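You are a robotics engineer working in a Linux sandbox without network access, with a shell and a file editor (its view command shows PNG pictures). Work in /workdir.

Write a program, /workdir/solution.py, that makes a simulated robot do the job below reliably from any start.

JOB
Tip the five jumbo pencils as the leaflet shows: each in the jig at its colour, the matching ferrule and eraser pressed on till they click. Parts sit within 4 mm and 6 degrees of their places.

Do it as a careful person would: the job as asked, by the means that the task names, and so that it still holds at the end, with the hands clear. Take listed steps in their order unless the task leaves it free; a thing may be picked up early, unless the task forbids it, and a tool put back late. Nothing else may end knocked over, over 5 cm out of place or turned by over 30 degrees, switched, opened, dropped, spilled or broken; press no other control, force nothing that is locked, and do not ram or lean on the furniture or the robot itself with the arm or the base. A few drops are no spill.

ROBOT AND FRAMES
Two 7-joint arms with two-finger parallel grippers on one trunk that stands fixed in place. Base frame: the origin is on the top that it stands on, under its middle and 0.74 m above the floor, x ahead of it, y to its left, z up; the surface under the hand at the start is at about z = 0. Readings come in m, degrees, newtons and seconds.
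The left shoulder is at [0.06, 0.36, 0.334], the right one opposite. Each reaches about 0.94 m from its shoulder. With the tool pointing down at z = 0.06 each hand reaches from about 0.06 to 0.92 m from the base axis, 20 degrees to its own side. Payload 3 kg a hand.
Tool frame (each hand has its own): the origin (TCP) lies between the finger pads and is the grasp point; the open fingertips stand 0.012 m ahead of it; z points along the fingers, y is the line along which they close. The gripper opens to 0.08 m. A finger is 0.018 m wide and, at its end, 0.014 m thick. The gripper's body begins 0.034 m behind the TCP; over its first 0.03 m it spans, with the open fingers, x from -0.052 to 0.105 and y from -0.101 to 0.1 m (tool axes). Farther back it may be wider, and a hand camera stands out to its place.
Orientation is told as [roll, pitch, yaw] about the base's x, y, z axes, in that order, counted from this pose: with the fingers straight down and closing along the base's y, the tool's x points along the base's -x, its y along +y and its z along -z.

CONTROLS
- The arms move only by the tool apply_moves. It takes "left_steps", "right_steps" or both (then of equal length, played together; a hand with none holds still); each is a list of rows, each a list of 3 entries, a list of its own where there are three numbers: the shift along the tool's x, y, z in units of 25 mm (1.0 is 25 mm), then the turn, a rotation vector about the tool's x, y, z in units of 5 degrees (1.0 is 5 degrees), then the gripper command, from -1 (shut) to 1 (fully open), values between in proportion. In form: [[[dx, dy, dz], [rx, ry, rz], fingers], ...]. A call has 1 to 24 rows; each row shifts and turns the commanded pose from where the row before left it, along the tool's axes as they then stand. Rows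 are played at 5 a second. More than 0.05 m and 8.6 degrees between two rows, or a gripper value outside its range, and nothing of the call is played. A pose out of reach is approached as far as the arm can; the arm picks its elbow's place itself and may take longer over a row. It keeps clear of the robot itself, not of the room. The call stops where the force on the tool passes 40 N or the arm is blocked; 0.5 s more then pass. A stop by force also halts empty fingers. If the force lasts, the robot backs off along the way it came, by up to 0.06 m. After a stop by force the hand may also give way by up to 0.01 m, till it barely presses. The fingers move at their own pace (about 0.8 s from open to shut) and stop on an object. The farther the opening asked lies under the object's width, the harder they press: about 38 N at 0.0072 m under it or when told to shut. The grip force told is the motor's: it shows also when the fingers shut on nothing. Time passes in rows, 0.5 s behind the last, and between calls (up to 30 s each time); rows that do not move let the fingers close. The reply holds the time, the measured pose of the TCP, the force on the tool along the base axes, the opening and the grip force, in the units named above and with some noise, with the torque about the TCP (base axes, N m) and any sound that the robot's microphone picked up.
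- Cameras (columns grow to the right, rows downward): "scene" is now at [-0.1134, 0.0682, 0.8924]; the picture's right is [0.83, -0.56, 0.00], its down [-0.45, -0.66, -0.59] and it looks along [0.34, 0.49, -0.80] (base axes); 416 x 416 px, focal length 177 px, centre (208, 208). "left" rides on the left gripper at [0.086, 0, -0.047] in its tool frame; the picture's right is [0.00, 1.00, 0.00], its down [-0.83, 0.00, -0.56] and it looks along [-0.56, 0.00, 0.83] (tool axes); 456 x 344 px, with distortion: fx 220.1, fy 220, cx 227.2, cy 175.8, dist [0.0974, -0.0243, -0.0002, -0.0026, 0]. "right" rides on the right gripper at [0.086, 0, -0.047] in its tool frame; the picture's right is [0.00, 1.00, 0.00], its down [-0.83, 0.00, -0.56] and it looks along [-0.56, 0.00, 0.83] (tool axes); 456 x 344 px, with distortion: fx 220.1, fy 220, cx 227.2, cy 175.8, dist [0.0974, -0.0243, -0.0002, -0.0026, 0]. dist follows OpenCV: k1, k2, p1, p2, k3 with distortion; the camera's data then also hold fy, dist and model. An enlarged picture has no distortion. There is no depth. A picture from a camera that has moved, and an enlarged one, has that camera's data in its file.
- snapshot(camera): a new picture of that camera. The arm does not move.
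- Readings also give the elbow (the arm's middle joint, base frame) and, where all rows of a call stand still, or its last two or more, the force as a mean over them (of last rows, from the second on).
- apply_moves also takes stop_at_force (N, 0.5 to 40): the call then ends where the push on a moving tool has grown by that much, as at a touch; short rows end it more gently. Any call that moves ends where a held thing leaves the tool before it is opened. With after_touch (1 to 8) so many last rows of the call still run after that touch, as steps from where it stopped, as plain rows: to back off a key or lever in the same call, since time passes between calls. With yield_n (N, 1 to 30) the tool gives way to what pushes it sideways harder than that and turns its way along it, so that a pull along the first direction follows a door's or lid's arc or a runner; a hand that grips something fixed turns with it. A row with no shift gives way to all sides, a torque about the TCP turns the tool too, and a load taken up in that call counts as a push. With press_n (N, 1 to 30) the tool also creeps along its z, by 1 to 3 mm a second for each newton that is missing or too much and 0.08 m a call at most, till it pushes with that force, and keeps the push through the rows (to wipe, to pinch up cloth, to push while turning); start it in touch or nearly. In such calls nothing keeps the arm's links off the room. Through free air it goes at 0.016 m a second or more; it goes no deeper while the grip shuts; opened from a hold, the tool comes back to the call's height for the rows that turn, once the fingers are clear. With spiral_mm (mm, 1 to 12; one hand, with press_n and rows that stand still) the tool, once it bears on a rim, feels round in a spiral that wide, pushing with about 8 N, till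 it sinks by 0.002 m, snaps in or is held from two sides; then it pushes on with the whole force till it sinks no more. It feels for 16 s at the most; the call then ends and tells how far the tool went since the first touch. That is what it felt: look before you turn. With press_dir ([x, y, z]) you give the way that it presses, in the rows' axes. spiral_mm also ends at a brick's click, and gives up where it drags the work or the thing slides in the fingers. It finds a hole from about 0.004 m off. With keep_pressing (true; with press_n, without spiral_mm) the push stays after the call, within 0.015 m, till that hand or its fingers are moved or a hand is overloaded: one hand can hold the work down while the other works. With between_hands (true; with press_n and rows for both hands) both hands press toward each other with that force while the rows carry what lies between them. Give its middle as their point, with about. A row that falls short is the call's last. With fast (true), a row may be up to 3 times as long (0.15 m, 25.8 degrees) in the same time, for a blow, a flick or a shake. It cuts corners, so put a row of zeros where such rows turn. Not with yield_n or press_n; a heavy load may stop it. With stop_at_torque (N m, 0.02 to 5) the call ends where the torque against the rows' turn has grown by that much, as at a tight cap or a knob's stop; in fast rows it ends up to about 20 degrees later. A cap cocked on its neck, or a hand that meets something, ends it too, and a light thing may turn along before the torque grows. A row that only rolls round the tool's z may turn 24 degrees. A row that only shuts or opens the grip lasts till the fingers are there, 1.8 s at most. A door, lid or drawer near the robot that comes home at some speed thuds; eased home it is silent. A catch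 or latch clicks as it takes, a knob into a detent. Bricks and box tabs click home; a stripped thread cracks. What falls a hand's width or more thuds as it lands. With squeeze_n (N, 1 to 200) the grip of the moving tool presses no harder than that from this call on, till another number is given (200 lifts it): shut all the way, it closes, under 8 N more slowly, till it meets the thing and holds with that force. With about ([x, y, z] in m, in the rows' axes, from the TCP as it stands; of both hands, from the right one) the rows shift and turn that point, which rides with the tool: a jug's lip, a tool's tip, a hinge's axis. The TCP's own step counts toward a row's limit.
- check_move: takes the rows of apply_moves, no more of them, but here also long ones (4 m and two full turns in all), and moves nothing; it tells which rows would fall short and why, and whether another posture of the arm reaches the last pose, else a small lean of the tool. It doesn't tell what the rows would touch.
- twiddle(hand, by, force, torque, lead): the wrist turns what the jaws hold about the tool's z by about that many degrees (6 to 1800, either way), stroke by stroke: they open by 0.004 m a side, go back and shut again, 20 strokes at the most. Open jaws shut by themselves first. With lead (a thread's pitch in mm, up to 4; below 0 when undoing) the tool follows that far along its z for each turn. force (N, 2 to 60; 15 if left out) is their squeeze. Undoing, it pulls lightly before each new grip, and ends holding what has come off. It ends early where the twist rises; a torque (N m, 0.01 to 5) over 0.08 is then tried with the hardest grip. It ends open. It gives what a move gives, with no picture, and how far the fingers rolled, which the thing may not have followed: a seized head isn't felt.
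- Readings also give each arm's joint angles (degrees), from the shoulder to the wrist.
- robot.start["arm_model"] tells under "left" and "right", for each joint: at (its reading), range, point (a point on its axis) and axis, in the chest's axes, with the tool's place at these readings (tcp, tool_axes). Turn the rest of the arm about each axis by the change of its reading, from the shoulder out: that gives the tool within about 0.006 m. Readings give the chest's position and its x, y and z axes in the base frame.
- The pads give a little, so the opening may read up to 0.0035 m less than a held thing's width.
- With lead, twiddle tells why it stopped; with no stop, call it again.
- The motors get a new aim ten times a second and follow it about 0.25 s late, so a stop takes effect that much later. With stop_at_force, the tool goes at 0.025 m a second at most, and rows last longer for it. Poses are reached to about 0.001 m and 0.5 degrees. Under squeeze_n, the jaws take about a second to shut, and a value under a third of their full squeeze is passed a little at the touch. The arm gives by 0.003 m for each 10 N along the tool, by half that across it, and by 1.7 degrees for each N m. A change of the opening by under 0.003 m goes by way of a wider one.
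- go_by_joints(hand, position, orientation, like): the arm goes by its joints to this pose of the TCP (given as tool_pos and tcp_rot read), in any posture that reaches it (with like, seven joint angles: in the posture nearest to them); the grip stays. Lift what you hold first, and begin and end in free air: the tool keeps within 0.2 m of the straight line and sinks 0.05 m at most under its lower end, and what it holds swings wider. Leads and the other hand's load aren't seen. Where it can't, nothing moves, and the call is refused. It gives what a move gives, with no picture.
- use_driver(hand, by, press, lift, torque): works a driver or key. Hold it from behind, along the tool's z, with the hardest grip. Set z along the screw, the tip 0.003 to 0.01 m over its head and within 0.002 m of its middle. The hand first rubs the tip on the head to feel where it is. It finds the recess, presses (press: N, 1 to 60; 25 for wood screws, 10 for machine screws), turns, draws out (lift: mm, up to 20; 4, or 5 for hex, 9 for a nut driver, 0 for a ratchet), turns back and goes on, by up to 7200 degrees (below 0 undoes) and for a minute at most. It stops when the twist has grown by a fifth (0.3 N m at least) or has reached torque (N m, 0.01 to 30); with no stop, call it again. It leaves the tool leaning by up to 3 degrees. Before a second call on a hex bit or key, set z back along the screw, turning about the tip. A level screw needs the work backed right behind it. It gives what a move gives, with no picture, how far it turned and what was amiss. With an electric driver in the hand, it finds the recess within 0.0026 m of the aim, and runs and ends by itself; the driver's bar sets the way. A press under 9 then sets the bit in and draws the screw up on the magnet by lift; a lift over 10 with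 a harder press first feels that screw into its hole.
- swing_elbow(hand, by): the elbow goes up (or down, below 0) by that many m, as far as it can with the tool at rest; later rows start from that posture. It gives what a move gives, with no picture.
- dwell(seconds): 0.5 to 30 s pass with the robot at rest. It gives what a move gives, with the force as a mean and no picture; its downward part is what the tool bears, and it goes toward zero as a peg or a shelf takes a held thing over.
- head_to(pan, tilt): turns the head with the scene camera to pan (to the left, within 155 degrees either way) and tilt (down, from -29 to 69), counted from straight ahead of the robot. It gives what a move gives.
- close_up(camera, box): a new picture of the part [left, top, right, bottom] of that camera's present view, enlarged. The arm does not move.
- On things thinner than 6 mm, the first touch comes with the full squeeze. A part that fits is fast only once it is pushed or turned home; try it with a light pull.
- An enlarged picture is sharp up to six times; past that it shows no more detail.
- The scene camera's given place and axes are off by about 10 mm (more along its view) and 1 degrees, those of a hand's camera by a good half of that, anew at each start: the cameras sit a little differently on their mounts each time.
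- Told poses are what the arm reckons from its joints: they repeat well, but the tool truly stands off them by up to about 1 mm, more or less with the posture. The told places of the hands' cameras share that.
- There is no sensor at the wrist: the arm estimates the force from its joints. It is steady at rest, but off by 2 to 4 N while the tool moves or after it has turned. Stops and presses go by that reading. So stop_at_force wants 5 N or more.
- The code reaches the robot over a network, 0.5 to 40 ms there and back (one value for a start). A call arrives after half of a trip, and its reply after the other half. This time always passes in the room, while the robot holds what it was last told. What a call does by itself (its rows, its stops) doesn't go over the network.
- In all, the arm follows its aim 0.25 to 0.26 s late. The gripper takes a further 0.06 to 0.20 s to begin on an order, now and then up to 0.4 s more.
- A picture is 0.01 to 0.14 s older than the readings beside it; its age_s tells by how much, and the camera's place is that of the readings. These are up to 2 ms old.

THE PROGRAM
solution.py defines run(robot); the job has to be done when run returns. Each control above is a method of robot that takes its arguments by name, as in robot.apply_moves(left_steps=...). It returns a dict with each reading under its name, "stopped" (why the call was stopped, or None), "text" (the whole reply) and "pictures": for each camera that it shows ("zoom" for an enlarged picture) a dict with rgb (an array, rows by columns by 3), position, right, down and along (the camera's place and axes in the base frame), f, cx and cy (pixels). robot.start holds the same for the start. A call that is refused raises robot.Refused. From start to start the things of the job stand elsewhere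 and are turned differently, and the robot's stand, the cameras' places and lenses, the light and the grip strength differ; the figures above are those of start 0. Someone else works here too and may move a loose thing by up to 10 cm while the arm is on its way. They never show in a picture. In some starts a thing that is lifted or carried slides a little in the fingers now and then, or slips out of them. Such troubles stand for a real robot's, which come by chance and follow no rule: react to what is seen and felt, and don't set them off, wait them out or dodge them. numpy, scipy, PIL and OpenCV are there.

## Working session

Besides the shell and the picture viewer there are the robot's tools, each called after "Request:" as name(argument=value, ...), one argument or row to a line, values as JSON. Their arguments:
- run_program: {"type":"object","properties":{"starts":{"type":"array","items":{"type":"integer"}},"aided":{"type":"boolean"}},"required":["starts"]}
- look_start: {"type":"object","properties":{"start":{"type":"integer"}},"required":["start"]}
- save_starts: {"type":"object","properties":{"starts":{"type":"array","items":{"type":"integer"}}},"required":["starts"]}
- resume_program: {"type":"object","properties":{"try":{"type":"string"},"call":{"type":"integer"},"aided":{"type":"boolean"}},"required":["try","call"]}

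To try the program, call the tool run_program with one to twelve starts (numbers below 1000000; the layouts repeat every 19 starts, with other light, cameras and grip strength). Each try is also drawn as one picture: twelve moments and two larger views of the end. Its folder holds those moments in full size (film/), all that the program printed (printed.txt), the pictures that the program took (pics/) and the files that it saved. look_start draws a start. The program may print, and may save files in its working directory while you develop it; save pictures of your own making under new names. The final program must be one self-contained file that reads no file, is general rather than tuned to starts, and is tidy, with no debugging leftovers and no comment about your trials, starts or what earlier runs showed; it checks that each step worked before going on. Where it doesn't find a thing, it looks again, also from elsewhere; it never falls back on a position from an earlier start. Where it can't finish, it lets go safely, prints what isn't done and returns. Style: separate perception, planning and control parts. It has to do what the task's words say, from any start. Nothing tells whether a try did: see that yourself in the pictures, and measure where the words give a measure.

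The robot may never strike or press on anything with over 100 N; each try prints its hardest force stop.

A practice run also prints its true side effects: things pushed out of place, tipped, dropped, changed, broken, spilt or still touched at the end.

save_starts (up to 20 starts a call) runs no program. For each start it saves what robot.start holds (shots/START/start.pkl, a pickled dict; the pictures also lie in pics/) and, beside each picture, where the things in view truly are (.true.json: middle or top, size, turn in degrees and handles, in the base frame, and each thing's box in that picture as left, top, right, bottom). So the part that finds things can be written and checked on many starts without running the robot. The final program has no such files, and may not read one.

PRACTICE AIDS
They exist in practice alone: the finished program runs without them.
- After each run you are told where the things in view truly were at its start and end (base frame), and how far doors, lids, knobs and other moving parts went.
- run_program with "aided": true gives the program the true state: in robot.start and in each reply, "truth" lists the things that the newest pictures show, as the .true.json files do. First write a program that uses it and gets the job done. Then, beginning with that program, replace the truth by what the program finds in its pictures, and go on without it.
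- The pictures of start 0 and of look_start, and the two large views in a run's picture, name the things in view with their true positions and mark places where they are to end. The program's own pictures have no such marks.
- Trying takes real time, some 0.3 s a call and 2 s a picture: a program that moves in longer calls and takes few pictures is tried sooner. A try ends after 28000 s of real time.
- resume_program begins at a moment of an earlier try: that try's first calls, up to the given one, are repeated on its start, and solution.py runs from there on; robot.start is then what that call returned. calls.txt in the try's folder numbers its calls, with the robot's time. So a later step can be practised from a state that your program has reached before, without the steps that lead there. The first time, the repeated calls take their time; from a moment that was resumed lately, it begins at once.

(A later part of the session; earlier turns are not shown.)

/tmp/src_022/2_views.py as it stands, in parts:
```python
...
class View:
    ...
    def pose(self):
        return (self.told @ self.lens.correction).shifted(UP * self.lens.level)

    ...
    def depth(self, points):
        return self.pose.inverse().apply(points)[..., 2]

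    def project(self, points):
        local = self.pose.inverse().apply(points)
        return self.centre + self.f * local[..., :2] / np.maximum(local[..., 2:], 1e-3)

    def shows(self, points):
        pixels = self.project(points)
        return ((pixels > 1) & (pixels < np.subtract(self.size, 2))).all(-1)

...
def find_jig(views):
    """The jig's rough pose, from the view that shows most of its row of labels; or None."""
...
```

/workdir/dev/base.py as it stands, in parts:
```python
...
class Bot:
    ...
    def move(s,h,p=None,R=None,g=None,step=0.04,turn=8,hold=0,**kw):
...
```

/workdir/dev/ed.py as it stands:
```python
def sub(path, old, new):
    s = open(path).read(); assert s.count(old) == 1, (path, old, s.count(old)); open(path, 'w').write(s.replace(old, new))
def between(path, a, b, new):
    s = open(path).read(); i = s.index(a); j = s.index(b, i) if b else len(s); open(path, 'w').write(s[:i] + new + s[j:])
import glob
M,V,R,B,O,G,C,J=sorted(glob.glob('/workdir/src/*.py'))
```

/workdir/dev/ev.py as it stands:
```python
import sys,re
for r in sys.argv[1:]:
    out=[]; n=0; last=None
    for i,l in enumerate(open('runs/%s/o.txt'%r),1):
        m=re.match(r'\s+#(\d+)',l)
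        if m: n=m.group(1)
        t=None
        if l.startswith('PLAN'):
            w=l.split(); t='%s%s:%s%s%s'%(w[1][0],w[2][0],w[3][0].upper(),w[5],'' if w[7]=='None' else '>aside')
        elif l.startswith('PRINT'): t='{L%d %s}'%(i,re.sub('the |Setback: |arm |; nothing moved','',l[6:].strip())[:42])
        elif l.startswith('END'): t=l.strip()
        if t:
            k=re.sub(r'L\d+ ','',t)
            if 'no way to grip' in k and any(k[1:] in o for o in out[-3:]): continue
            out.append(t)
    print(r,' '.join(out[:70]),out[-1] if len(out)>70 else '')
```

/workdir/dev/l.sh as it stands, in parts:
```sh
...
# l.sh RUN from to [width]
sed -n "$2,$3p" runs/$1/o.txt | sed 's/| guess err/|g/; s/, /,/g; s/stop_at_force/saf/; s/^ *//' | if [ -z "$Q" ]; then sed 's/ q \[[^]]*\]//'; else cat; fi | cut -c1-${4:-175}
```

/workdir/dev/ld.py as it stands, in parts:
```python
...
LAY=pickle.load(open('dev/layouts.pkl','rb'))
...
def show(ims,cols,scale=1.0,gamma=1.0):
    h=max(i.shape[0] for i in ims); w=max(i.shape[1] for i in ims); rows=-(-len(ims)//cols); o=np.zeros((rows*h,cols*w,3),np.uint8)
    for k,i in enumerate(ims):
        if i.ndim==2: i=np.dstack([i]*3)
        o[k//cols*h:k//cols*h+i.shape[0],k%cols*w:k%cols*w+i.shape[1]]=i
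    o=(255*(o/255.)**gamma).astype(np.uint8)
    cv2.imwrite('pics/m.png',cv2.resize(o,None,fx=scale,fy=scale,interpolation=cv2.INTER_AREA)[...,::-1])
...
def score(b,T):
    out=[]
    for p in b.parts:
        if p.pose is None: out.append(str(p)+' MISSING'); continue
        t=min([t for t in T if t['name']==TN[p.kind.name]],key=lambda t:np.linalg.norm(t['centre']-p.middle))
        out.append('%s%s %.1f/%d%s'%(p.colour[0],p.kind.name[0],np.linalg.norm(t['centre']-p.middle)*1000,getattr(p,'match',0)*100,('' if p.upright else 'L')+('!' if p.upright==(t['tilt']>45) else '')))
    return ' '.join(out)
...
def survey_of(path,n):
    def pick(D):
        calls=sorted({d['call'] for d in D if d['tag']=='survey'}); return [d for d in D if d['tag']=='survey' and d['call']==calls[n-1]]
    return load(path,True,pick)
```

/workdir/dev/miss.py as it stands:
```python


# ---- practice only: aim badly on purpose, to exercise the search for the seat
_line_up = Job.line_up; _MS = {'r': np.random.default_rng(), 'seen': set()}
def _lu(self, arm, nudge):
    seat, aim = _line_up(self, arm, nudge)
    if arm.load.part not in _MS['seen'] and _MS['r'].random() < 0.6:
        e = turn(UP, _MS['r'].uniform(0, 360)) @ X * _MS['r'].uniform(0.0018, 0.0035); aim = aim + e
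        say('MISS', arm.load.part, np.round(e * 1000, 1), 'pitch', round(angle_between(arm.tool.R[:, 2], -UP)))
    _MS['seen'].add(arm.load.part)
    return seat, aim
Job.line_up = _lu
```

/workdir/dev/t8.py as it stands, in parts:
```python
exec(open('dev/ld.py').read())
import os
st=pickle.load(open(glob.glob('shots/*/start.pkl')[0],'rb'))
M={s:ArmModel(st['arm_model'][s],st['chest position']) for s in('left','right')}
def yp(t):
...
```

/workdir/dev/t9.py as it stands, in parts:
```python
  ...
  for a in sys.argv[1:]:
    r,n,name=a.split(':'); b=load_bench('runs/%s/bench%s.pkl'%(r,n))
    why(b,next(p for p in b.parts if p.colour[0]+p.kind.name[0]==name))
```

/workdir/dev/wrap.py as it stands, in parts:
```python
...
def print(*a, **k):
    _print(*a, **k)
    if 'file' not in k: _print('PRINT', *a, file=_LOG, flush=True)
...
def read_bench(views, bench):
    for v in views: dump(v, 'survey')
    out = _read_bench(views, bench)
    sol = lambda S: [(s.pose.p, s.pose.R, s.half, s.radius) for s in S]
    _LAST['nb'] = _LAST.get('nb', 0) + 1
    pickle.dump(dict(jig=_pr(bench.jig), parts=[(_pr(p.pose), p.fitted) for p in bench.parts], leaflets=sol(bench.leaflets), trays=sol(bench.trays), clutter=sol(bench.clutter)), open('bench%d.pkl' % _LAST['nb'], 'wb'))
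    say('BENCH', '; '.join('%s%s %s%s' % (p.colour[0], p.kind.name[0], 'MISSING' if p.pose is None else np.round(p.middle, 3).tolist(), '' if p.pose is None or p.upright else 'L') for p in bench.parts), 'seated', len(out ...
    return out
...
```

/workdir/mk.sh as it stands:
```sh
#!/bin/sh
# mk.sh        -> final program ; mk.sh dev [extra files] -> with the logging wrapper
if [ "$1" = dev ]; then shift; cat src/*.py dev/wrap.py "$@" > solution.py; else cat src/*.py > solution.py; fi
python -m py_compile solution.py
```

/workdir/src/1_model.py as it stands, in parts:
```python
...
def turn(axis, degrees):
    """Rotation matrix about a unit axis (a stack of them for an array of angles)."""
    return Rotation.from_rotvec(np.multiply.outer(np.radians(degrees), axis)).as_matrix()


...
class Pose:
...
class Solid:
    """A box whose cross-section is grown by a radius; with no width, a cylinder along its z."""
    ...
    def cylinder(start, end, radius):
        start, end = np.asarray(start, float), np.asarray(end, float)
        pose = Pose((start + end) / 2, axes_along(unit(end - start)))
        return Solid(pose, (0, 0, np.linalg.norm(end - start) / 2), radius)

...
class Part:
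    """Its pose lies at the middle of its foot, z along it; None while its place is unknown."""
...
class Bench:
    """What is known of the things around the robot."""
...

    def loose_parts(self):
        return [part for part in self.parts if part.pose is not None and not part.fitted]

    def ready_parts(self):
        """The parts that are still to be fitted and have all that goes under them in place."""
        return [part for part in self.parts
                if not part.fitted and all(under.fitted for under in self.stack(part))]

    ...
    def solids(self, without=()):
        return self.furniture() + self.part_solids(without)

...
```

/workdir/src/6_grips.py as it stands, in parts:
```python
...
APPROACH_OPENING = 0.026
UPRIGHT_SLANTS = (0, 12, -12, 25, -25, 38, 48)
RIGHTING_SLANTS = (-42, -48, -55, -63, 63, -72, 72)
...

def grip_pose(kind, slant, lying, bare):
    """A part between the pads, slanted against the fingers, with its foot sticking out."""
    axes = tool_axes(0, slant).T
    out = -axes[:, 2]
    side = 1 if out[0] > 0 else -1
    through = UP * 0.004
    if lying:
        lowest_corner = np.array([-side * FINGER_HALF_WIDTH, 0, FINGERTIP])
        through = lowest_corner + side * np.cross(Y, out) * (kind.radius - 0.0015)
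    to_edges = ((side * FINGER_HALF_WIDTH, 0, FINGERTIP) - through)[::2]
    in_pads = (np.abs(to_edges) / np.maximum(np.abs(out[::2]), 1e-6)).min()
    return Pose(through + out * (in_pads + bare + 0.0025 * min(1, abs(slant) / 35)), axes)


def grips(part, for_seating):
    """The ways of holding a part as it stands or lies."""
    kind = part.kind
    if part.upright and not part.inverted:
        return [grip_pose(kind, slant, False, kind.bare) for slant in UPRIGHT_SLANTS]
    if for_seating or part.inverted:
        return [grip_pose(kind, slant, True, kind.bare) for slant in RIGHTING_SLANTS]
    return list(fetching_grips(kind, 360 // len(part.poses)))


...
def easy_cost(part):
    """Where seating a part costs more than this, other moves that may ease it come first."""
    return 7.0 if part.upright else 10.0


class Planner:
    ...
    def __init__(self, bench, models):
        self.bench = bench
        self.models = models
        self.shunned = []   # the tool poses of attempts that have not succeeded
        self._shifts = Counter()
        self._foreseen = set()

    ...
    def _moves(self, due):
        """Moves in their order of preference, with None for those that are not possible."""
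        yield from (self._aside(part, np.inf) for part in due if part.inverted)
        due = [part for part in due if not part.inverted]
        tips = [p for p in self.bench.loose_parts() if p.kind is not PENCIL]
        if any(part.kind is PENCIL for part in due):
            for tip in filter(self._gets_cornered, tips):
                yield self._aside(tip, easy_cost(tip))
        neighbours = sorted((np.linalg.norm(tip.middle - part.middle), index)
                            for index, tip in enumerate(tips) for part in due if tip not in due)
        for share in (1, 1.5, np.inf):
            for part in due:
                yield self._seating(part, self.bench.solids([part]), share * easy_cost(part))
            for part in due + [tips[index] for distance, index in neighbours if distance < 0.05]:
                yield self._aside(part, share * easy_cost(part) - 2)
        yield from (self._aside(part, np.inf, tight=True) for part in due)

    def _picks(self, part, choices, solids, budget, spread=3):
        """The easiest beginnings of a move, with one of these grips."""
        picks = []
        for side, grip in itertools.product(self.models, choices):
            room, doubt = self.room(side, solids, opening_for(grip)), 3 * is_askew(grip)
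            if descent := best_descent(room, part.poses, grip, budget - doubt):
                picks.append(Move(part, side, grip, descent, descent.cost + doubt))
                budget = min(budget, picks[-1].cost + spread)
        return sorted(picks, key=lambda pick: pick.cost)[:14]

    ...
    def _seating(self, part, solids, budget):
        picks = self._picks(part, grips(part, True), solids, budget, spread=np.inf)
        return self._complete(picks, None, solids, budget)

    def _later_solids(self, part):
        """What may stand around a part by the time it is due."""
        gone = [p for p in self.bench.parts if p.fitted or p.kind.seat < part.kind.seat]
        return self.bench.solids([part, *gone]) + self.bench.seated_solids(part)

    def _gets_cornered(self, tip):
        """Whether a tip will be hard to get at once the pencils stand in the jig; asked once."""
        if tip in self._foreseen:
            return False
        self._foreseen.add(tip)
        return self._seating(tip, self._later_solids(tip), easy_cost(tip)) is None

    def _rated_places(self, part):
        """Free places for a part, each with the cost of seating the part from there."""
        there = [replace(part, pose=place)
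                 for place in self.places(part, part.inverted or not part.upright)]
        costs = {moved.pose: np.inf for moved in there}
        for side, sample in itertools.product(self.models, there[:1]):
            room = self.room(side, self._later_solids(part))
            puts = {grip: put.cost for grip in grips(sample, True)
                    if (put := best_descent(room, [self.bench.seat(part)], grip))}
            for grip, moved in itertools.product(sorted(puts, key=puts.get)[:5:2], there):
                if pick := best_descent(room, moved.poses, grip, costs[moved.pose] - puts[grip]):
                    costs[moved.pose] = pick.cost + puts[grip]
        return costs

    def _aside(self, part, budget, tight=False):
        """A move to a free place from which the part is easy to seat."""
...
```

View /workdir/pics/m.png

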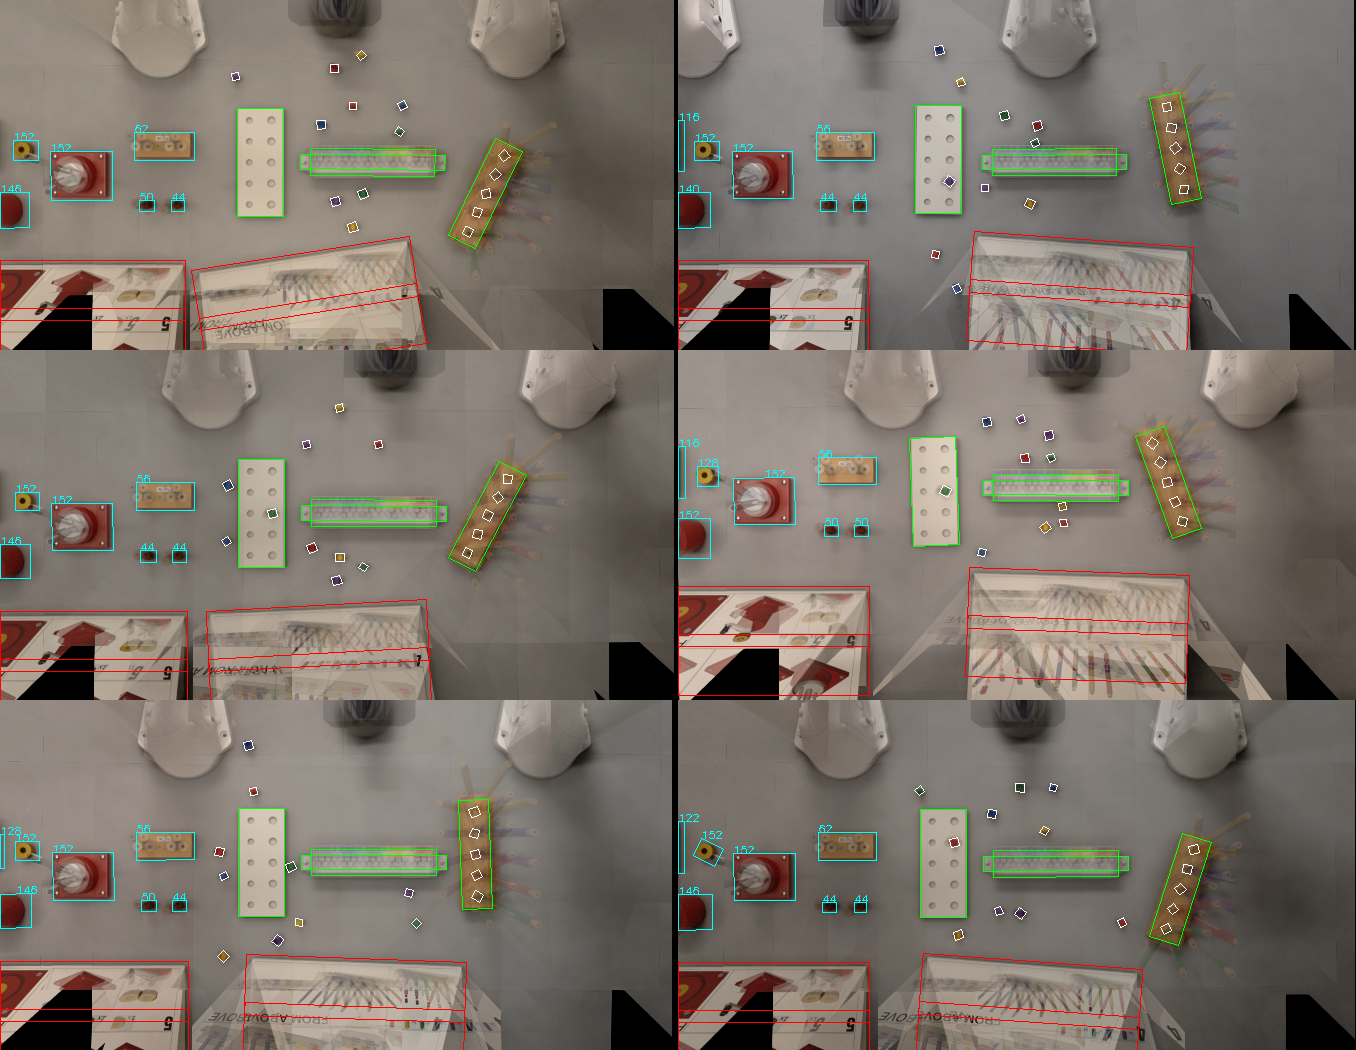

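```bash
cd /workdir && (python dev/t8.py 63 64 66 & python dev/t8.py 67 68 69; wait) | sed 's/ -\?[0-9]*\/-\?[0-9]* / /g'; ./mk.sh dev dev/miss.py
```

```text
63 46s gf:L 0.9->ASIDE[ 0.42 -0.05], rp:R 1.5, yp:R 2.5, gp:L 0.4, bp:R 1.5, pp:R 1.1, rf:R 4.2, yf:R 3.1, gf:L 2.1, bf:L 3.0, pf:L 2.4, re:R 2.9, ge:R 4.9, be:R 2.7, pe:R 4.7, FAIL there is no way to grip the yellow eraser
67 78s rf:L 1.3->ASIDE[0.46 0.35], yf:L 1.0->ASIDE[0.36 0.05], re:R 0.9->ASIDE[ 0.44 -0.31], ge:L 1.2->ASIDE[0.36 0.11], rp:R 0.8, yp:R 2.9, gp:R 0.8, bp:R 2.2, pp:R 2.0, rf:L 1.8, yf:R 2.4, gf:L 6.4, bf:L 4.4, pf:L 5.6, re:R 2.0, ge:L 1.9, be:L 3.2, pe:L 2.3, FAIL there is no way to grip the yellow eraser
68 45s rp:R 0.8, yp:R 3.3, gp:R 0.6, bp:R 1.0, pp:R 0.9, rf:L 3.2, yf:R 3.6, gf:L 4.3, pf:L 2.1, bf:L 9.2, re:R 4.7, ye:L 2.3, ge:R 1.8, be:L 1.7, pe:R 3.1
64 76s yf:L 1.7->ASIDE[0.44 0.77], gf:R 4.9->ASIDE[0.46 0.07], rp:L 3.1, yp:L 4.3, gp:L 2.7, bp:L 4.3, pp:L 2.3, yf:L 3.9, gf:R 4.0, bf:R 6.5, pf:R 5.6, rf:L 13.9->ASIDE[0.44 0.77], rf:L 3.4, re:L 3.7, ye:L 4.9, be:R 5.3, pe:R 2.6, FAIL there is no way to grip the green eraser
66 37s rp:R 0.9, yp:R 1.4, gp:R 0.4, bp:R 1.3, pp:R 1.1, rf:L 1.8, yf:L 2.8, gf:L 4.9, bf:R 6.5, pf:L 2.2, re:L 2.2, ye:L 3.1, ge:L 3.6, be:L 2.2, pe:L 1.9
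69 45s rp:L 2.0, yp:R 4.1, gp:L 0.5, bp:R 2.2, pp:L 1.2, rf:L 5.3, yf:R 1.9, gf:L 2.0, bf:L 1.9, pf:L 2.4, re:R 1.5, ye:R 4.5, ge:L 4.3, be:R 2.2, pe:L 1.7
```

```bash
cd /workdir && sed -i "s#b=load_bench('runs/%s/bench%s.pkl'%(r,n))#b=load_bench('runs/%s/bench%s.pkl'%(r,n) if r else 'dev/bench%s.pkl'%n)#" dev/t9.py && python dev/t9.py :63:ye :67:ye :64:ge
```

```text
[0.0899 0.0443 0.0105] [ 0. -0.  1.] near: [('mast', 0.045, 0.06), ('mast', 0.042, 0.13), ('red ferrule', 0.051, 0.018)]
  mast -3.8 [ 0.078 -0.012 -0.057] [  0.  48. -20.] 
  mast -4.2 [ 0.009  0.088 -0.036] [  0.  48. 100.] 
  mast -5.1 [ 0.105  0.012 -0.053] [-0. 25. 90.] 
  mast -5.1 [ 0.098  0.012 -0.044] [-0. 38. 90.] 
  mast -5.1 [ 0.088  0.012 -0.05 ] [-0. 48. 90.] 
  mast -5.3 [ 0.088  0.012 -0.05 ] [ 0. 48. 50.] 
  mast -6.1 [ 0.088 -0.012 -0.05 ] [ 0. 48.  0.] 
  mast -6.1 [ 0.088 -0.012 -0.05 ] [-0. 48. 10.] 
[ 0.2911 -0.0183  0.0105] [ 0. -0.  1.] near: [('jig', 0.01, 0.036), ('jig', 0.022, 0.009), ('yellow ferrule', 0.046, 0.018), ('red eraser', 0.027, 0.021)]
  jig -0.1 [ 0.01   0.034 -0.012] [0. 0. 0.] 
  jig -0.1 [-0.01  -0.034 -0.012] [  0.   0. 180.] 
  jig -0.5 [0.009 0.028 0.012] [ 0. 12.  0.] 
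  jig -0.5 [-0.009 -0.028  0.012] [  0. -12. 180.] 
  jig -1.6 [0.009 0.028 0.012] [ 0. 25.  0.] 
  jig -1.6 [-0.009 -0.028  0.012] [  0. -25. 180.] 
  jig -1.9 [-0.01   0.021 -0.012] [  0.  12. 180.] 
  jig -1.9 [ 0.01   0.021 -0.012] [  0. -12.   0.] 
[0.2651 0.3319 0.0105] [0. 0. 1.] near: [('jig', 0.012, 0.036), ('jig', 0.024, 0.009), ('red ferrule', 0.026, 0.018)]
  jig 2.0 [-0.01   0.034 -0.012] [0. 0. 0.] LR
  jig 2.0 [ 0.01  -0.034 -0.012] [  0.   0. 180.] LR
  jig 1.6 [ 0.009 -0.028  0.012] [  0.  12. 180.] 
  jig 1.6 [-0.009  0.028  0.012] [  0. -12.   0.] 
  jig 0.5 [ 0.009 -0.028  0.012] [  0.  25. 180.] 
  jig 0.5 [-0.009  0.028  0.012] [  0. -25.   0.] 
  jig 0.1 [ 0.009 -0.028  0.012] [  0.  48. 180.] 
  jig 0.0 [ 0.009 -0.028  0.012] [  0.  38. 180.] 
```

```bash
cd /workdir && python - <<'EOF'
exec(open('dev/ed.py').read())
sub(G,'def grip_pose(kind, slant, lying, bare):','def grip_pose(kind, slant, lying, bare, aside=0.0):')
sub(G,'through = UP * 0.004\n','through = np.array([aside, 0, 0.004])\n')
sub(G,'''        return [grip_pose(kind, slant, False, kind.bare) for slant in UPRIGHT_SLANTS]''','''        return [grip_pose(kind, slant, False, kind.bare, aside) for slant in UPRIGHT_SLANTS
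                for aside in ((0,) if for_seating else (0, 0.004, -0.004))]''')
sub(G,'(0, 12, -12, 25, -25, 38, 48)','(0, 12, -12, 25, -25, 38, 48, 54)')
sub(G,'self._foreseen = set()','self._later_costs = {}')
between(G,'''        tips = [p for p in self.bench.loose_parts() if p.kind is not PENCIL]''','    def _picks','''        if any(part.kind is PENCIL for part in due):
            yield from self._precautions()
        for share in (1, 1.5, np.inf):
            for part in due:
                yield self._seating(part, self.bench.solids([part]), share * easy_cost(part))
            for part in due + self.bench.tips_near(due):
                yield self._aside(part, share * easy_cost(part) - 2)
        yield from (self._aside(part, np.inf, tight=True) for part in due)

    def _precautions(self):
        """Moves of the tips that will be hard to get at once the pencils stand in the jig."""
        tips = sorted(self.bench.loose_tips(), key=self._later_cost)
        trapped = [tip for tip in tips if np.isinf(self._later_cost(tip))]
        yield from (self._aside(tip, self._later_cost(tip)) for tip in tips
                    if self._later_cost(tip) > easy_cost(tip))
        yield from (self._aside(tip, 2 * easy_cost(tip)) for tip in self.bench.tips_near(trapped))
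        yield from (self._aside(tip, np.inf, tight=True) for tip in trapped)

''')
between(G,'    def _gets_cornered','    def _rated_places','''    def _later_cost(self, tip):
        """What it will cost to seat a tip from where it is now."""
        if tip.pose not in self._later_costs:
            moves = (self._seating(tip, self._later_solids(tip), share * easy_cost(tip))
                     for share in (1, 2))
            self._later_costs[tip.pose] = next((move.cost for move in moves if move), np.inf)
        return self._later_costs[tip.pose]

''')
between(M,'    def loose_parts','    def ready_parts','''    def loose_tips(self):
        return [part for part in self.parts
                if part.kind is not PENCIL and part.pose is not None and not part.fitted]

    def tips_near(self, parts):
        """The other loose tips that may be in the way of these parts, the nearest first."""
        distances = {tip: min((np.linalg.norm(tip.middle - p.middle) for p in parts), default=1)
                     for tip in self.loose_tips() if tip not in parts}
        return sorted((tip for tip in distances if distances[tip] < 0.06), key=distances.get)

''')
sub('dev/t8.py','import os\n','import os\nBench.loose_parts=lambda s:[p for p in s.parts if p.pose is not None and not p.fitted]\n')
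EOF
cat > /tmp/a.py <<'EOF'
exec(open('dev/ld.py').read())
V=survey_of('runs/023_start63',1); ims=[]
P=np.array([0.02,0,0.08])
for v in V:
    if not v.shows(P): continue
    c=v.project(P); h=0.13*v.f/v.depth(P); k=220/h; Mx=np.array([[k,0,220-k*c[0]],[0,k,220-k*c[1]]])
    im=cv2.warpAffine(np.clip(v.rgb*v.lens.gains,0,255).astype(np.uint8),Mx,(440,440)); im=(255*(im/255.)**0.45).astype(np.uint8)
    def line(W,col): cv2.polylines(im,[(v.project(W)@Mx[:,:2].T+Mx[:,2]).astype(np.int32)],True,col)
    ring=turn(UP,np.arange(0,360,10))@X
    for z in(0,.06): line(ring*0.055+UP*z,(255,0,0))
    for z in(.05,.13): line(np.array([(.079,.039,z),(.079,-.039,z),(-.059,-.039,z),(-.059,.039,z)]),(0,255,0))
    cv2.putText(im,str(v.pose.p.round(2)),(3,430),0,0.5,(255,255,255)); ims.append(im)
show(ims[:4],4)
EOF
rm -f pics/m.png; python /tmp/a.py
```

```text
(no output)
```

View /workdir/pics/m.png

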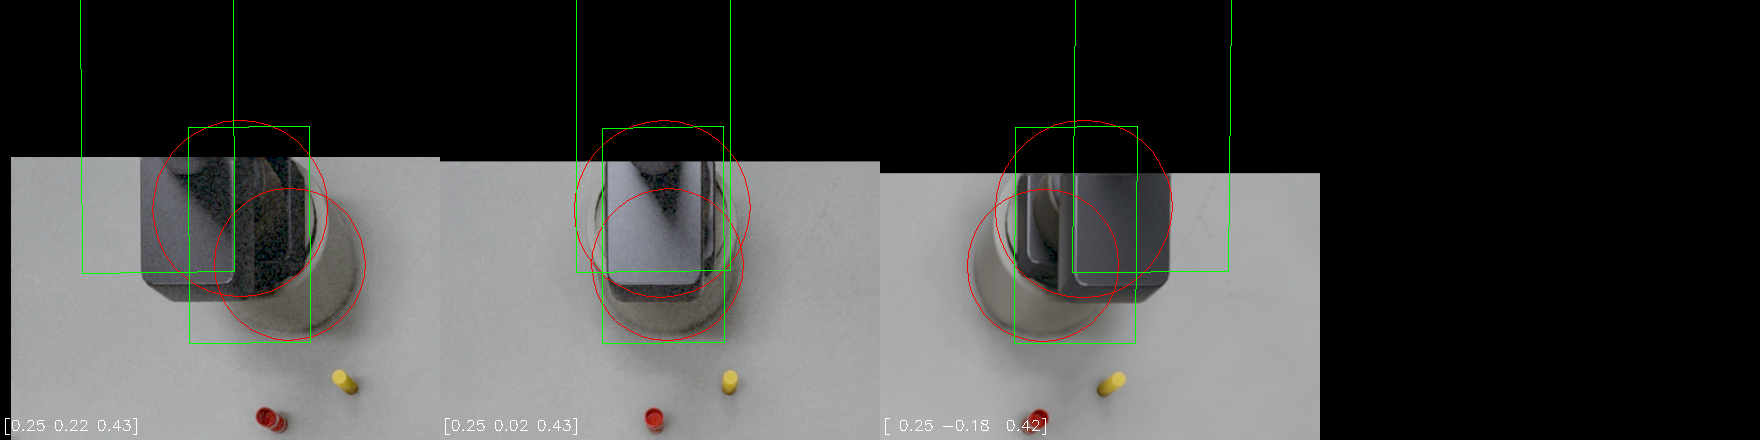

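```bash
cd /workdir && cat > /tmp/a.py <<'EOF'
exec(open('dev/ld.py').read())
P=np.array([0.02,0,0.08]); V=[v for v in survey_of('runs/023_start63',1) if v.shows(P)]
def px(v,W): return (v.project(W)-v.project(P))*220/(0.13*v.f/v.depth(P))+220
for name,obs in dict(tl=[(141,283),(167,284),(196,284)],tr=[(234,283),(262,284),(290,284)],bl=[(170,302),(170,302),(179,303)],br=[(255,302),(262,302),(268,303)],low=[(305,262),(274,255),None],lowl=[None,None,None]).items():
    if obs[0] is None: continue
    r=least_squares(lambda W:np.ravel([px(v,W)-o for v,o in zip(V,obs) if o]),P); print(name,r.x.round(3),np.abs(r.fun).max().round(1))
EOF
python /tmp/a.py; grep -n "fit v\|#1108 " runs/022_start62/o.txt | grep -B3 "#1108 " | cut -c1-120;  grep -n "fit v\|#1379 " runs/022_start70/o.txt | grep -B3 "#1379 " | cut -c1-120; ls runs/023_start63/pics | head -3; ls runs/023_start63/pics | wc -l
```

```text
tl [ 0.072 -0.027  0.107] 0.9
tr [0.072 0.025 0.107] 0.8
bl [ 0.071 -0.027  0.085] 3.2
br [0.072 0.025 0.087] 0.3
low [0.022 0.033 0.044] 3.6
666:  fit v104 n1 green ferrule HELD match 1.00 moved [0.1, 0.0, 0.1] err [0.2, -1.1, -0.3] tilt 89.3/90 | guess err [0.
717:  fit v114 n1 blue ferrule  match 0.92 moved [0.4, -0.0, 0.0] err [0.6, -0.0, -0.0] tilt 0.0/0 | guess err [0.2, 0.0
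718:  fit v114 n1 blue ferrule  match 0.92 moved [0.4, -0.0, 0.0] err [0.6, -0.0, -0.0] tilt 0.0/0 | guess err [0.2, 0.0
720:   #1108 ap l 1086.6 [0.0933, -0.0708, 0.0516] [-0.2, -25.0, 120.1] q [46, 29, 35, 133, -10, 48, -151] F [2.7, 1.5, 
1043:  fit v158 n1 yellow eraser  match 0.97 moved [-0.2, -0.5, 0.0] err [-0.6, -0.3, -0.4] tilt 0.0/0 | guess err [-0.5
1046:  fit v159 n1 yellow eraser  match 0.90 moved [-0.3, 0.6, -0.1] err [-0.8, 0.2, -0.2] tilt 0.0/0 | guess err [-0.6,
1047:  fit v159 n2 yellow eraser  match 0.90 moved [0.1, 0.3, -0.5] err [-0.4, -0.1, 0.1] tilt 0.0/0 | guess err [-0.6, 
1049:   #1379 ap l 1417.6 [0.0422, -0.1978, 0.0247] [-0.1, -25.0, -90.0] q [45, 45, 38, 123, -109, 18, 85] F [-0.1, 1.3,
000_left.json
000_left.png
000_right.json
282
```

```bash
cd /workdir && python - <<'EOF'
exec(open('dev/ed.py').read())
between(M,'MAST = ','\n\ndef jig_point','''MAST = [Solid.cylinder((0, 0, 0), (0, 0, 0.09), 0.054),   # the stand of the scene camera
        Solid(Pose(np.array([0.01, 0, 0.096])), (0.062, 0.026, 0.016), 0.005),
        Solid.cylinder((0, 0, 0.11), (-0.15, 0, 0.95), 0.034)]
''')
EOF
(python dev/t8.py 63 64 & python dev/t8.py 67 68; wait) | sed 's/ -\?[0-9]*\/-\?[0-9]* / /g'; ./mk.sh dev dev/miss.py
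```

```text
63 51s gf:R 0.6->ASIDE[ 0.42 -0.05], rp:R 1.5, yp:R 2.5, gp:L 0.4, bp:R 1.5, pp:R 1.1, rf:R 3.7, yf:R 3.1, gf:L 2.1, bf:L 3.0, pf:L 2.4, re:R 2.6, ye:R 4.9, ge:L 6.2, be:R 2.7, pe:R 4.5
67 97s rf:L 1.2->ASIDE[0.46 0.35], yf:R 0.9->ASIDE[0.36 0.05], re:R 0.6->ASIDE[0.36 0.11], ye:L 3.6->ASIDE[0.38 0.45], ge:L 0.8->ASIDE[0.46 0.43], rp:R 0.8, yp:R 2.9, gp:R 0.8, bp:R 2.2, pp:R 2.0, rf:L 1.8, yf:R 2.4, gf:L 6.4, bf:L 4.2, pf:L 5.5, re:R 1.7, ye:L 1.9, ge:L 1.5, be:L 3.2, pe:L 2.3
64 87s gf:R 4.5->ASIDE[0.46 0.07], rf:L 13.3->ASIDE[0.44 0.77], yf:L 1.6->ASIDE[0.32 0.77], ge:L 16.7->ASIDE[0.38 0.81], rp:L 3.1, yp:L 4.3, gp:L 2.7, bp:L 4.3, pp:L 2.3, rf:L 3.2, yf:L 4.4, gf:R 4.0, bf:R 5.8, pf:R 5.6, re:L 3.7, ye:L 4.8, ge:L 4.0, be:R 5.4, pe:R 2.6
68 56s bf:L 6.4->ASIDE[0.38 0.48], rp:R 0.8, yp:R 3.3, gp:R 0.6, bp:R 1.0, pp:R 0.9, rf:L 3.2, yf:R 3.6, gf:L 4.3, bf:L 1.8, pf:L 2.1, re:R 4.7, ye:L 2.3, ge:R 1.8, be:L 1.7, pe:R 3.1
```

Request:
run_program(
  starts=[63,64,66,67,68,69,71,73,74,75],
  aided=true,
)

```text
start 63: the simulator could not run this start; take another

start 64: the program ran to its end; ended at 1527 s after 1161 calls; force stops 0; side effects: none; picture: runs/024_start64/film.png
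truly, at the start (base frame, m): jumbo pencil middle [0.319, 0.62, 0.077], turned -78.0 degrees; jumbo pencil middle [0.36, 0.629, 0.077], turned -28.0 degrees; jumbo pencil middle [0.236, 0.604, 0.077], turned -3.0 degrees; jumbo pencil middle [0.277, 0.612, 0.077], turned 22.0 degrees; eraser plug middle [0.49, 0.132, 0.011], turned 132.0 degrees; ferrule middle [0.388, 0.32, 0.009], turned 85.0 degrees; eraser plug middle [0.267, 0.331, 0.011], turned 5.0 degrees; eraser plug middle [0.558, 0.174, 0.011], turned 172.0 degrees; ferrule middle [0.343, 0.16, 0.017], turned -91.0 degrees; eraser plug middle [0.356, 0.232, 0.011], turned 121.0 degrees; leaflet middle [0.566, 0.419, 0.133], turned -94.0 degrees; rusty cutter middle [0.39, -0.08, 0.021], turned -90.0 degrees; tip board middle [0.301, 0.139, 0.006], turned -91.0 degrees; jumbo pencil block middle [0.277, 0.612, 0.016], turned -78.0 degrees; leaflet middle [0.609, -0.22, 0.133], turned -90.0 degrees; new cutter middle [0.27, -0.08, 0.033], turned -90.0 degrees
truly, at the end (base frame, m): jumbo pencil middle [0.306, 0.466, 0.075], turned -16.0 degrees; jumbo pencil middle [0.305, 0.37, 0.075], turned -121.0 degrees; jumbo pencil middle [0.305, 0.322, 0.075], turned -95.0 degrees; jumbo pencil middle [0.305, 0.274, 0.075], turned 2.0 degrees; eraser plug middle [0.306, 0.466, 0.156], turned -87.0 degrees; ferrule middle [0.306, 0.418, 0.145], turned -155.0 degrees; eraser plug middle [0.305, 0.37, 0.156], turned 87.0 degrees; ferrule middle [0.305, 0.274, 0.145], turned -110.0 degrees; eraser plug middle [0.305, 0.274, 0.156], turned 71.0 degrees; jumbo pencil block middle [0.277, 0.612, 0.016], turned -78.0 degrees
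Setback: the green eraser is not where it was
Trying again: the left arm refused: the rows must be a list of 1 to 24 entries
Trying again: the left arm refused: the rows must be a list of 1 to 24 entries
Trying again: the left arm refused: the rows must be a list of 1 to 24 entries
Trying again: the left arm refused: the rows must be a list of 1 to 24 entries
Trying again: the left arm refused: the rows must be a list of 1 to 24 entries
Trying again: the red ferrule did not go home
All five pencils stand in the jig with their ferrules and erasers clicked on.

start 66: the simulator could not run this start; take another

start 67: the simulator could not run this start; take another

start 68: the simulator could not run this start; take another

start 69: the simulator could not run this start; take another

start 71: the simulator could not run this start; take another

start 73: the simulator could not run this start; take another

start 74: the program ran to its end; ended at 758 s after 802 calls; force stops 0; side effects: none; picture: runs/024_start74/film.png
truly, at the start (base frame, m): jumbo pencil middle [0.383, 0.213, 0.077], turned -96.0 degrees; jumbo pencil middle [0.258, 0.226, 0.077], turned -71.0 degrees; jumbo pencil middle [0.425, 0.208, 0.077], turned -46.0 degrees; jumbo pencil middle [0.299, 0.221, 0.077], turned -21.0 degrees; jumbo pencil middle [0.341, 0.217, 0.077], turned 4.0 degrees; leaflet middle [0.587, 0.077, 0.133], turned -92.0 degrees; jumbo pencil block middle [0.341, 0.217, 0.016], turned -96.0 degrees; rusty cutter middle [0.39, -0.42, 0.021], turned -90.0 degrees; tip board middle [0.305, -0.255, 0.006], turned -90.0 degrees; rusty cutter middle [0.39, -0.48, 0.021], turned -90.0 degrees; leaflet middle [0.609, -0.62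, 0.133], turned -90.0 degrees
truly, at the end (base frame, m): jumbo pencil middle [0.383, 0.213, 0.077], turned -96.0 degrees; jumbo pencil middle [0.258, 0.226, 0.077], turned -71.0 degrees; jumbo pencil middle [0.425, 0.208, 0.077], turned -46.0 degrees; jumbo pencil middle [0.299, 0.221, 0.077], turned -21.0 degrees; jumbo pencil middle [0.341, 0.217, 0.077], turned 4.0 degrees; ferrule middle [0.264, -0.352, 0.009], turned 138.0 degrees; ferrule middle [0.45, -0.072, 0.009], turned -167.0 degrees; eraser plug middle [0.179, -0.374, 0.011], turned -150.0 degrees; ferrule middle [0.161, -0.286, 0.009], turned -33.0 degrees; ferrule middle [0.347, -0.233, 0.017], turned -90.0 degrees; eraser plug middle [0.479, -0.161, 0.011], turned -176.0 degrees; new cutter middle [0.27, -0.42, 0.033], turned -90.0 degrees; cutter board middle [0.27, -0.45, 0.012], turned -90.0 degrees; new cutter middle [0.27, -0.48, 0.033], turned -90.0 degrees; tip board middle [0.305, -0.255, 0.006], turned -90.0 degrees; bell housing middle [0.4, -0.77, 0.034], turned -90.0 degrees
Setback: the right arm does not reach down
Setback: the right arm does not reach down
Setback: the right arm does not reach down
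Setback: the right arm does not reach down
Setback: the right arm does not reach down
CRASH ^^^^^^^^^^^^^^^^^^^^^^^^^
  File "solution.py", line 2112, in _la
    if _LAST['looks'] > 8 or max(self.setbacks.values(), default=0) > 3: raise RuntimeError('dev abort')
                                                                         ^^^^^^^^^^^^^^^^^^^^^^^^^^^^^^^
RuntimeError: dev abort

start 75: the simulator could not run this start; take another
```

```bash
cd /workdir; ls -d runs/024*; ls runs/024_start63 2>/dev/null; df -h /workdir | tail -1; du -sh runs; python dev/ev.py 024_start64 024_start74; grep "check " runs/024_start74/o.txt | cut -c1-260 | head -3; grep -B1 "check " runs/024_start74/o.txt | grep "#" | cut -c1-110; grep -A3 "MISS " runs/024_start64/o.txt | grep "MISS\|spiral" | sed 's/ q \[[^]]*\]//; s/, /,/g; s/^ *//' | cut -c1-330
```

```text
runs/024_start63
runs/024_start64
runs/024_start66
runs/024_start67
runs/024_start68
runs/024_start69
runs/024_start71
runs/024_start73
runs/024_start74
runs/024_start75
bench1.pkl
o.txt
pics
printed.txt
solution.py
/dev/vda        252G  6.2G   76G   8% /
4.7G	runs
024_start64 gf:R4.5>aside rf:L13.2>aside yf:L1.3>aside ge:L16.7>aside {L215 green eraser is not where it was} ge:L16.7>aside rp:L3.1 {L331 Trying again: left refused: rows must be a} yp:L4.3 {L382 Trying again: left refused: rows must be a} gp:L2.7 {L431 Trying again: left refused: rows must be a} bp:L4.3 {L481 Trying again: left refused: rows must be a} pp:L2.3 {L533 Trying again: left refused: rows must be a} rf:L3.5 {L587 Trying again: red ferrule did not go home} yf:L4.5 gf:R4.2 bf:R5.9 pf:R5.8 re:L4.1 ye:L4.7 be:R5.5 pe:R2.5 ge:L3.9 {L1025 All five pencils stand in jig with their f} END real 3688 cpu 260 sim 1527.2 
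024_start74 bf:R7.2>aside {L125 right does not reach down} ye:R18.7>aside {L174 right does not reach down} ye:R20.8>aside {L226 right does not reach down} ye:R24.4>aside {L278 right does not reach down} ye:R27.8>aside {L330 right does not reach down} {L349 CRASH ^^^^^^^^^^^^^^^^^^^^^^^^^} END real 2503 cpu 425 sim 758.2 
   check right hand would fall short: row 8, 9 (row 8: the arm would meet the robot's body; short by 0.006 m and 0.0 degrees; no clear posture reaches the last pose from here)
   check right hand would fall short: row 2, 3 (row 2: the arm would meet the robot's body; short by 0.014 m and 0.0 degrees; no clear posture reaches the last pose from here; it does with the tool turned by [21.0, 21.0, -4.0] degrees about the base axes)
   check right hand would fall short: row 2, 3 (row 2: the arm would meet the robot's body; short by 0.014 m and 0.0 degrees; no clear posture reaches the last pose from here; it does with the tool turned by [21.0, 21.0, -4.0] degrees about the base axes)
   #264 ap r 214.6 [0.2114, -0.2424, 0.2133] [-0.1, 53.8, 90.0] q [25, -26, 39, 164, -12, 83, -29] F [-1.0, -1
   #396 ap r 350.2 [0.2164, -0.3722, 0.0959] [0.2, -12.0, 180.0] q [-51, 11, 54, 161, 160, -26, 22] F [-0.1, 0
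   #531 ap r 485.4 [0.2168, -0.3727, 0.0954] [0.1, -11.9, 179.7] q [-50, 11, 52, 161, 161, -25, 21] F [1.9, 1.
   #666 ap r 620.7 [0.2166, -0.373, 0.0959] [-0.1, -11.9, 179.8] q [-52, 11, 54, 161, 161, -26, 22] F [1.4, 2.
   #801 ap r 758.2 [0.2166, -0.3728, 0.0959] [0.1, -11.9, -179.9] q [-52, 11, 55, 161, 160, -26, 22] F [0.7, 1
MISS red pencil [-2.6,-2.0,0.0] pitch 26
MISS yellow pencil [-2.6,-0.1,0.0] pitch 48
MISS green pencil [-2.2,2.6,0.0] pitch 38
MISS blue pencil [2.7,-0.4,0.0] pitch 26
MISS purple pencil [1.6,-1.5,0.0] pitch 24
MISS red ferrule [2.3,0.1,0.0] pitch 25
#717 ap l 919.7 [0.3089,0.4686,0.1643] [0.3,25.2,49.1] F [0.1,0.0,5.6] 0.0127 {'press_n': 8,'spiral_mm': 4}  ['the left tool went since the first touch: [-0.0006,0.0002,-0.0002]']
MISS yellow ferrule [-1.8,-0.9,0.0] pitch 25
MISS blue ferrule [0.5,-1.8,0.0] pitch 13
MISS red eraser [-1.6,2.1,0.0] pitch 25
#899 ap l 1201.1 [0.306,0.469,0.1709] [-0.6,24.5,-0.3] F [-0.4,-2.1,0.5] 0.0096 {'press_n': 8,'spiral_mm': 4} stopped in row 12 (left hand): it sank and bears again,or is held from two sides; the commanded pose is now the measured one ['the left tool went since the first touch: [0.0007,0.0013,-0.0079]','heard: snap','stopped in 
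MISS yellow eraser [1.0,-3.0,0.0] pitch 37
#931 ap l 1253.9 [0.3073,0.4181,0.1731] [-0.2,37.4,59.7] F [0.7,0.3,0.0] 0.0091 {'press_n': 8,'spiral_mm': 4} stopped in row 12 (left hand): it sank and bears again,or is held from two sides; the commanded pose is now the measured one ['the left tool went since the first touch: [-0.0003,-0.0003,-0.0079]','heard: snap','stopped i
MISS green eraser [3.0,0.5,0.0] pitch 38
#1032 ap l 1416.0 [0.313,0.3727,0.173] [0.3,37.8,49.9] F [0.2,-0.1,2.8] 0.0096 {'press_n': 8,'spiral_mm': 4} stopped in row 12 (left hand): it sank and bears again,or is held from two sides; the commanded pose is now the measured one ['the left tool went since the first touch: [0.0033,0.0008,-0.0079]','heard: snap','stopped in r
```

```bash
cd /workdir && for s in 63 66 67 68 69 71 73 75; do echo $s $(wc -l < runs/024_start$s/o.txt) $(date -r runs/024_start$s/o.txt +%H:%M) $(tail -1 runs/024_start$s/o.txt | sed 's/ q \[[^]]*\]//; s/, /,/g; s/^ *//' | cut -c1-100); done; python dev/ev.py 024_start{63,66,67,68,69,71,73,75} | sed 's/{L[0-9]* Trying again: [a-z]* refused: rows[^}]*}//g'; cat > dev/sp.py <<'EOF'
import sys,re
for r in sys.argv[1:]:
    last=''
    for l in open(r+'/o.txt'):
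        if l.startswith('> pick'): part=' '.join(l.split()[3:5])
        if l.startswith('> mount'): last=''
        if l.startswith('MISS '): last=l[l.index('['):].strip().replace(', 0.0]',']')
        if 'spiral_mm' in l:
            w=re.search(r'first touch: (\[[^]]*\])',l); st=re.search(r'hand\): ([^;]*)',l)
            print(r[-2:],l.split()[0],part,last,w and [round(x*1000,1) for x in eval(w.group(1))],'SNAP'*('heard: snap' in l),st and st.group(1)[:50])
EOF
python dev/sp.py runs/024_start{63,66,67,68,69,71,73,75}
```

```text
63 98 09:30 BENCH rp [0.404,0.276,0.076]; yp [0.29,0.331,0.076]; gp [0.442,0.258,0.076]; bp [0.328,0.313,0.076];
66 96 09:29 #231 ap l 144.2 [0.2994,0.561,0.4576] [-0.1,0.2,39.9] F [-2.2,-0.8,-0.2] 0.08
67 104 09:29 BENCH rp [0.283,0.207,0.076]; yp [0.166,0.163,0.076]; gp [0.322,0.222,0.076]; bp [0.205,0.178,0.076]
68 96 09:29 #231 ap l 146.9 [0.2995,0.5609,0.4578] [-0.1,0.0,40.1] F [1.6,-1.4,-1.6] 0.0799
69 101 09:29 #236 ap l 153.1 [0.2996,0.5614,0.4575] [0.1,0.1,40.2] F [0.3,1.2,1.6] 0.0802
71 101 09:30 #236 ap l 155.5 [0.2994,0.5607,0.4574] [0.0,0.2,39.9] F [-2.1,-0.4,-2.4] 0.0801
73 103 09:29 BENCH rp [0.243,0.228,0.076]; yp [0.12,0.203,0.077]; gp [0.284,0.238,0.076]; bp [0.161,0.211,0.076];
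75 97 09:30 #232 ap l 146.5 [0.2995,0.5606,0.457] [-0.1,0.1,40.0] F [-0.5,0.2,-0.3] 0.0799
024_start63  
024_start66  
024_start67  
024_start68  
024_start69  
024_start71  
024_start73  
024_start75  
```

```bash
cd /workdir && (dmesg 2>/dev/null | grep -i "killed process" | tail -3 | cut -c1-160); free -m | head -2; cat > /tmp/mem.py <<'EOF'
import resource
rss=lambda:resource.getrusage(resource.RUSAGE_SELF).ru_maxrss//1024
exec(open('dev/ld.py').read()); print(rss())
V=survey_of('runs/023_start63',1); print(rss(),V[0].rgb.shape); t=time.time()
b=Bench([Part(k,c) for k in KINDS for c in COLOURS],find_jig(V)); print(rss()); read_bench(V,b); print(rss(),time.time()-t,score(b,LAY[6]).replace('/0',''))
EOF
python /tmp/mem.py; grep -n "\.smooth\|\.masks\|\.vivid\|\.brightness" src/*.py | cut -c1-130
```

```text
               total        used        free      shared  buff/cache   available
Mem:            3984         343        3463          13         410        3641
92
148 (1041, 1368, 3)
421
542 27.855046272277832 rp 2.4 yp 1.8 gp 2.4 bp 2.0 pp 2.0 rf 2.2 yf 2.6 gf 2.4 bf 2.3 pf 2.4 re 1.5 ye 2.1 ge 1.5 be 2.1 pe 1.7
src/2_views.py:77:        return np.log(self.smooth.max(2) + 0.05)
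src/2_views.py:82:        hue, saturation, value = cv2.split(cv2.cvtColor(self.smooth, cv2.COLOR_RGB2HSV))
src/2_views.py:94:        return np.any(list(self.masks.values()), axis=0)
src/2_views.py:140:        for outline in contours(view.masks[colour]):
src/2_views.py:180:    patch = cv2.GaussianBlur(view.sample(view.smooth.max(2), view.tool.apply(grid)), (0, 0), 1.5)
src/3_rods.py:78:    inside = cv2.remap(view.masks[colour].view(np.uint8), probes, None, cv2.INTER_NEAREST)
src/3_rods.py:80:    shades = np.sqrt(cv2.remap(view.smooth, probes, None, cv2.INTER_CUBIC).clip(0) + 0.05)
src/4_bench.py:77:    return view.brightness
src/4_bench.py:92:    for size, image_of in ((BLOCK_SIZE, lambda view: view.masks["wood"]), (BOARD_SIZE, brightness)):
src/4_bench.py:101:    return np.max([top.votes(lambda view: view.masks[colour], height)
src/4_bench.py:120:    votes = np.mean([top.votes(lambda view: view.masks[colour], height)
src/4_bench.py:155:    votes = np.maximum(*(top.votes(lambda view: view.vivid, height) for height in (0.01, 0.02)))
```

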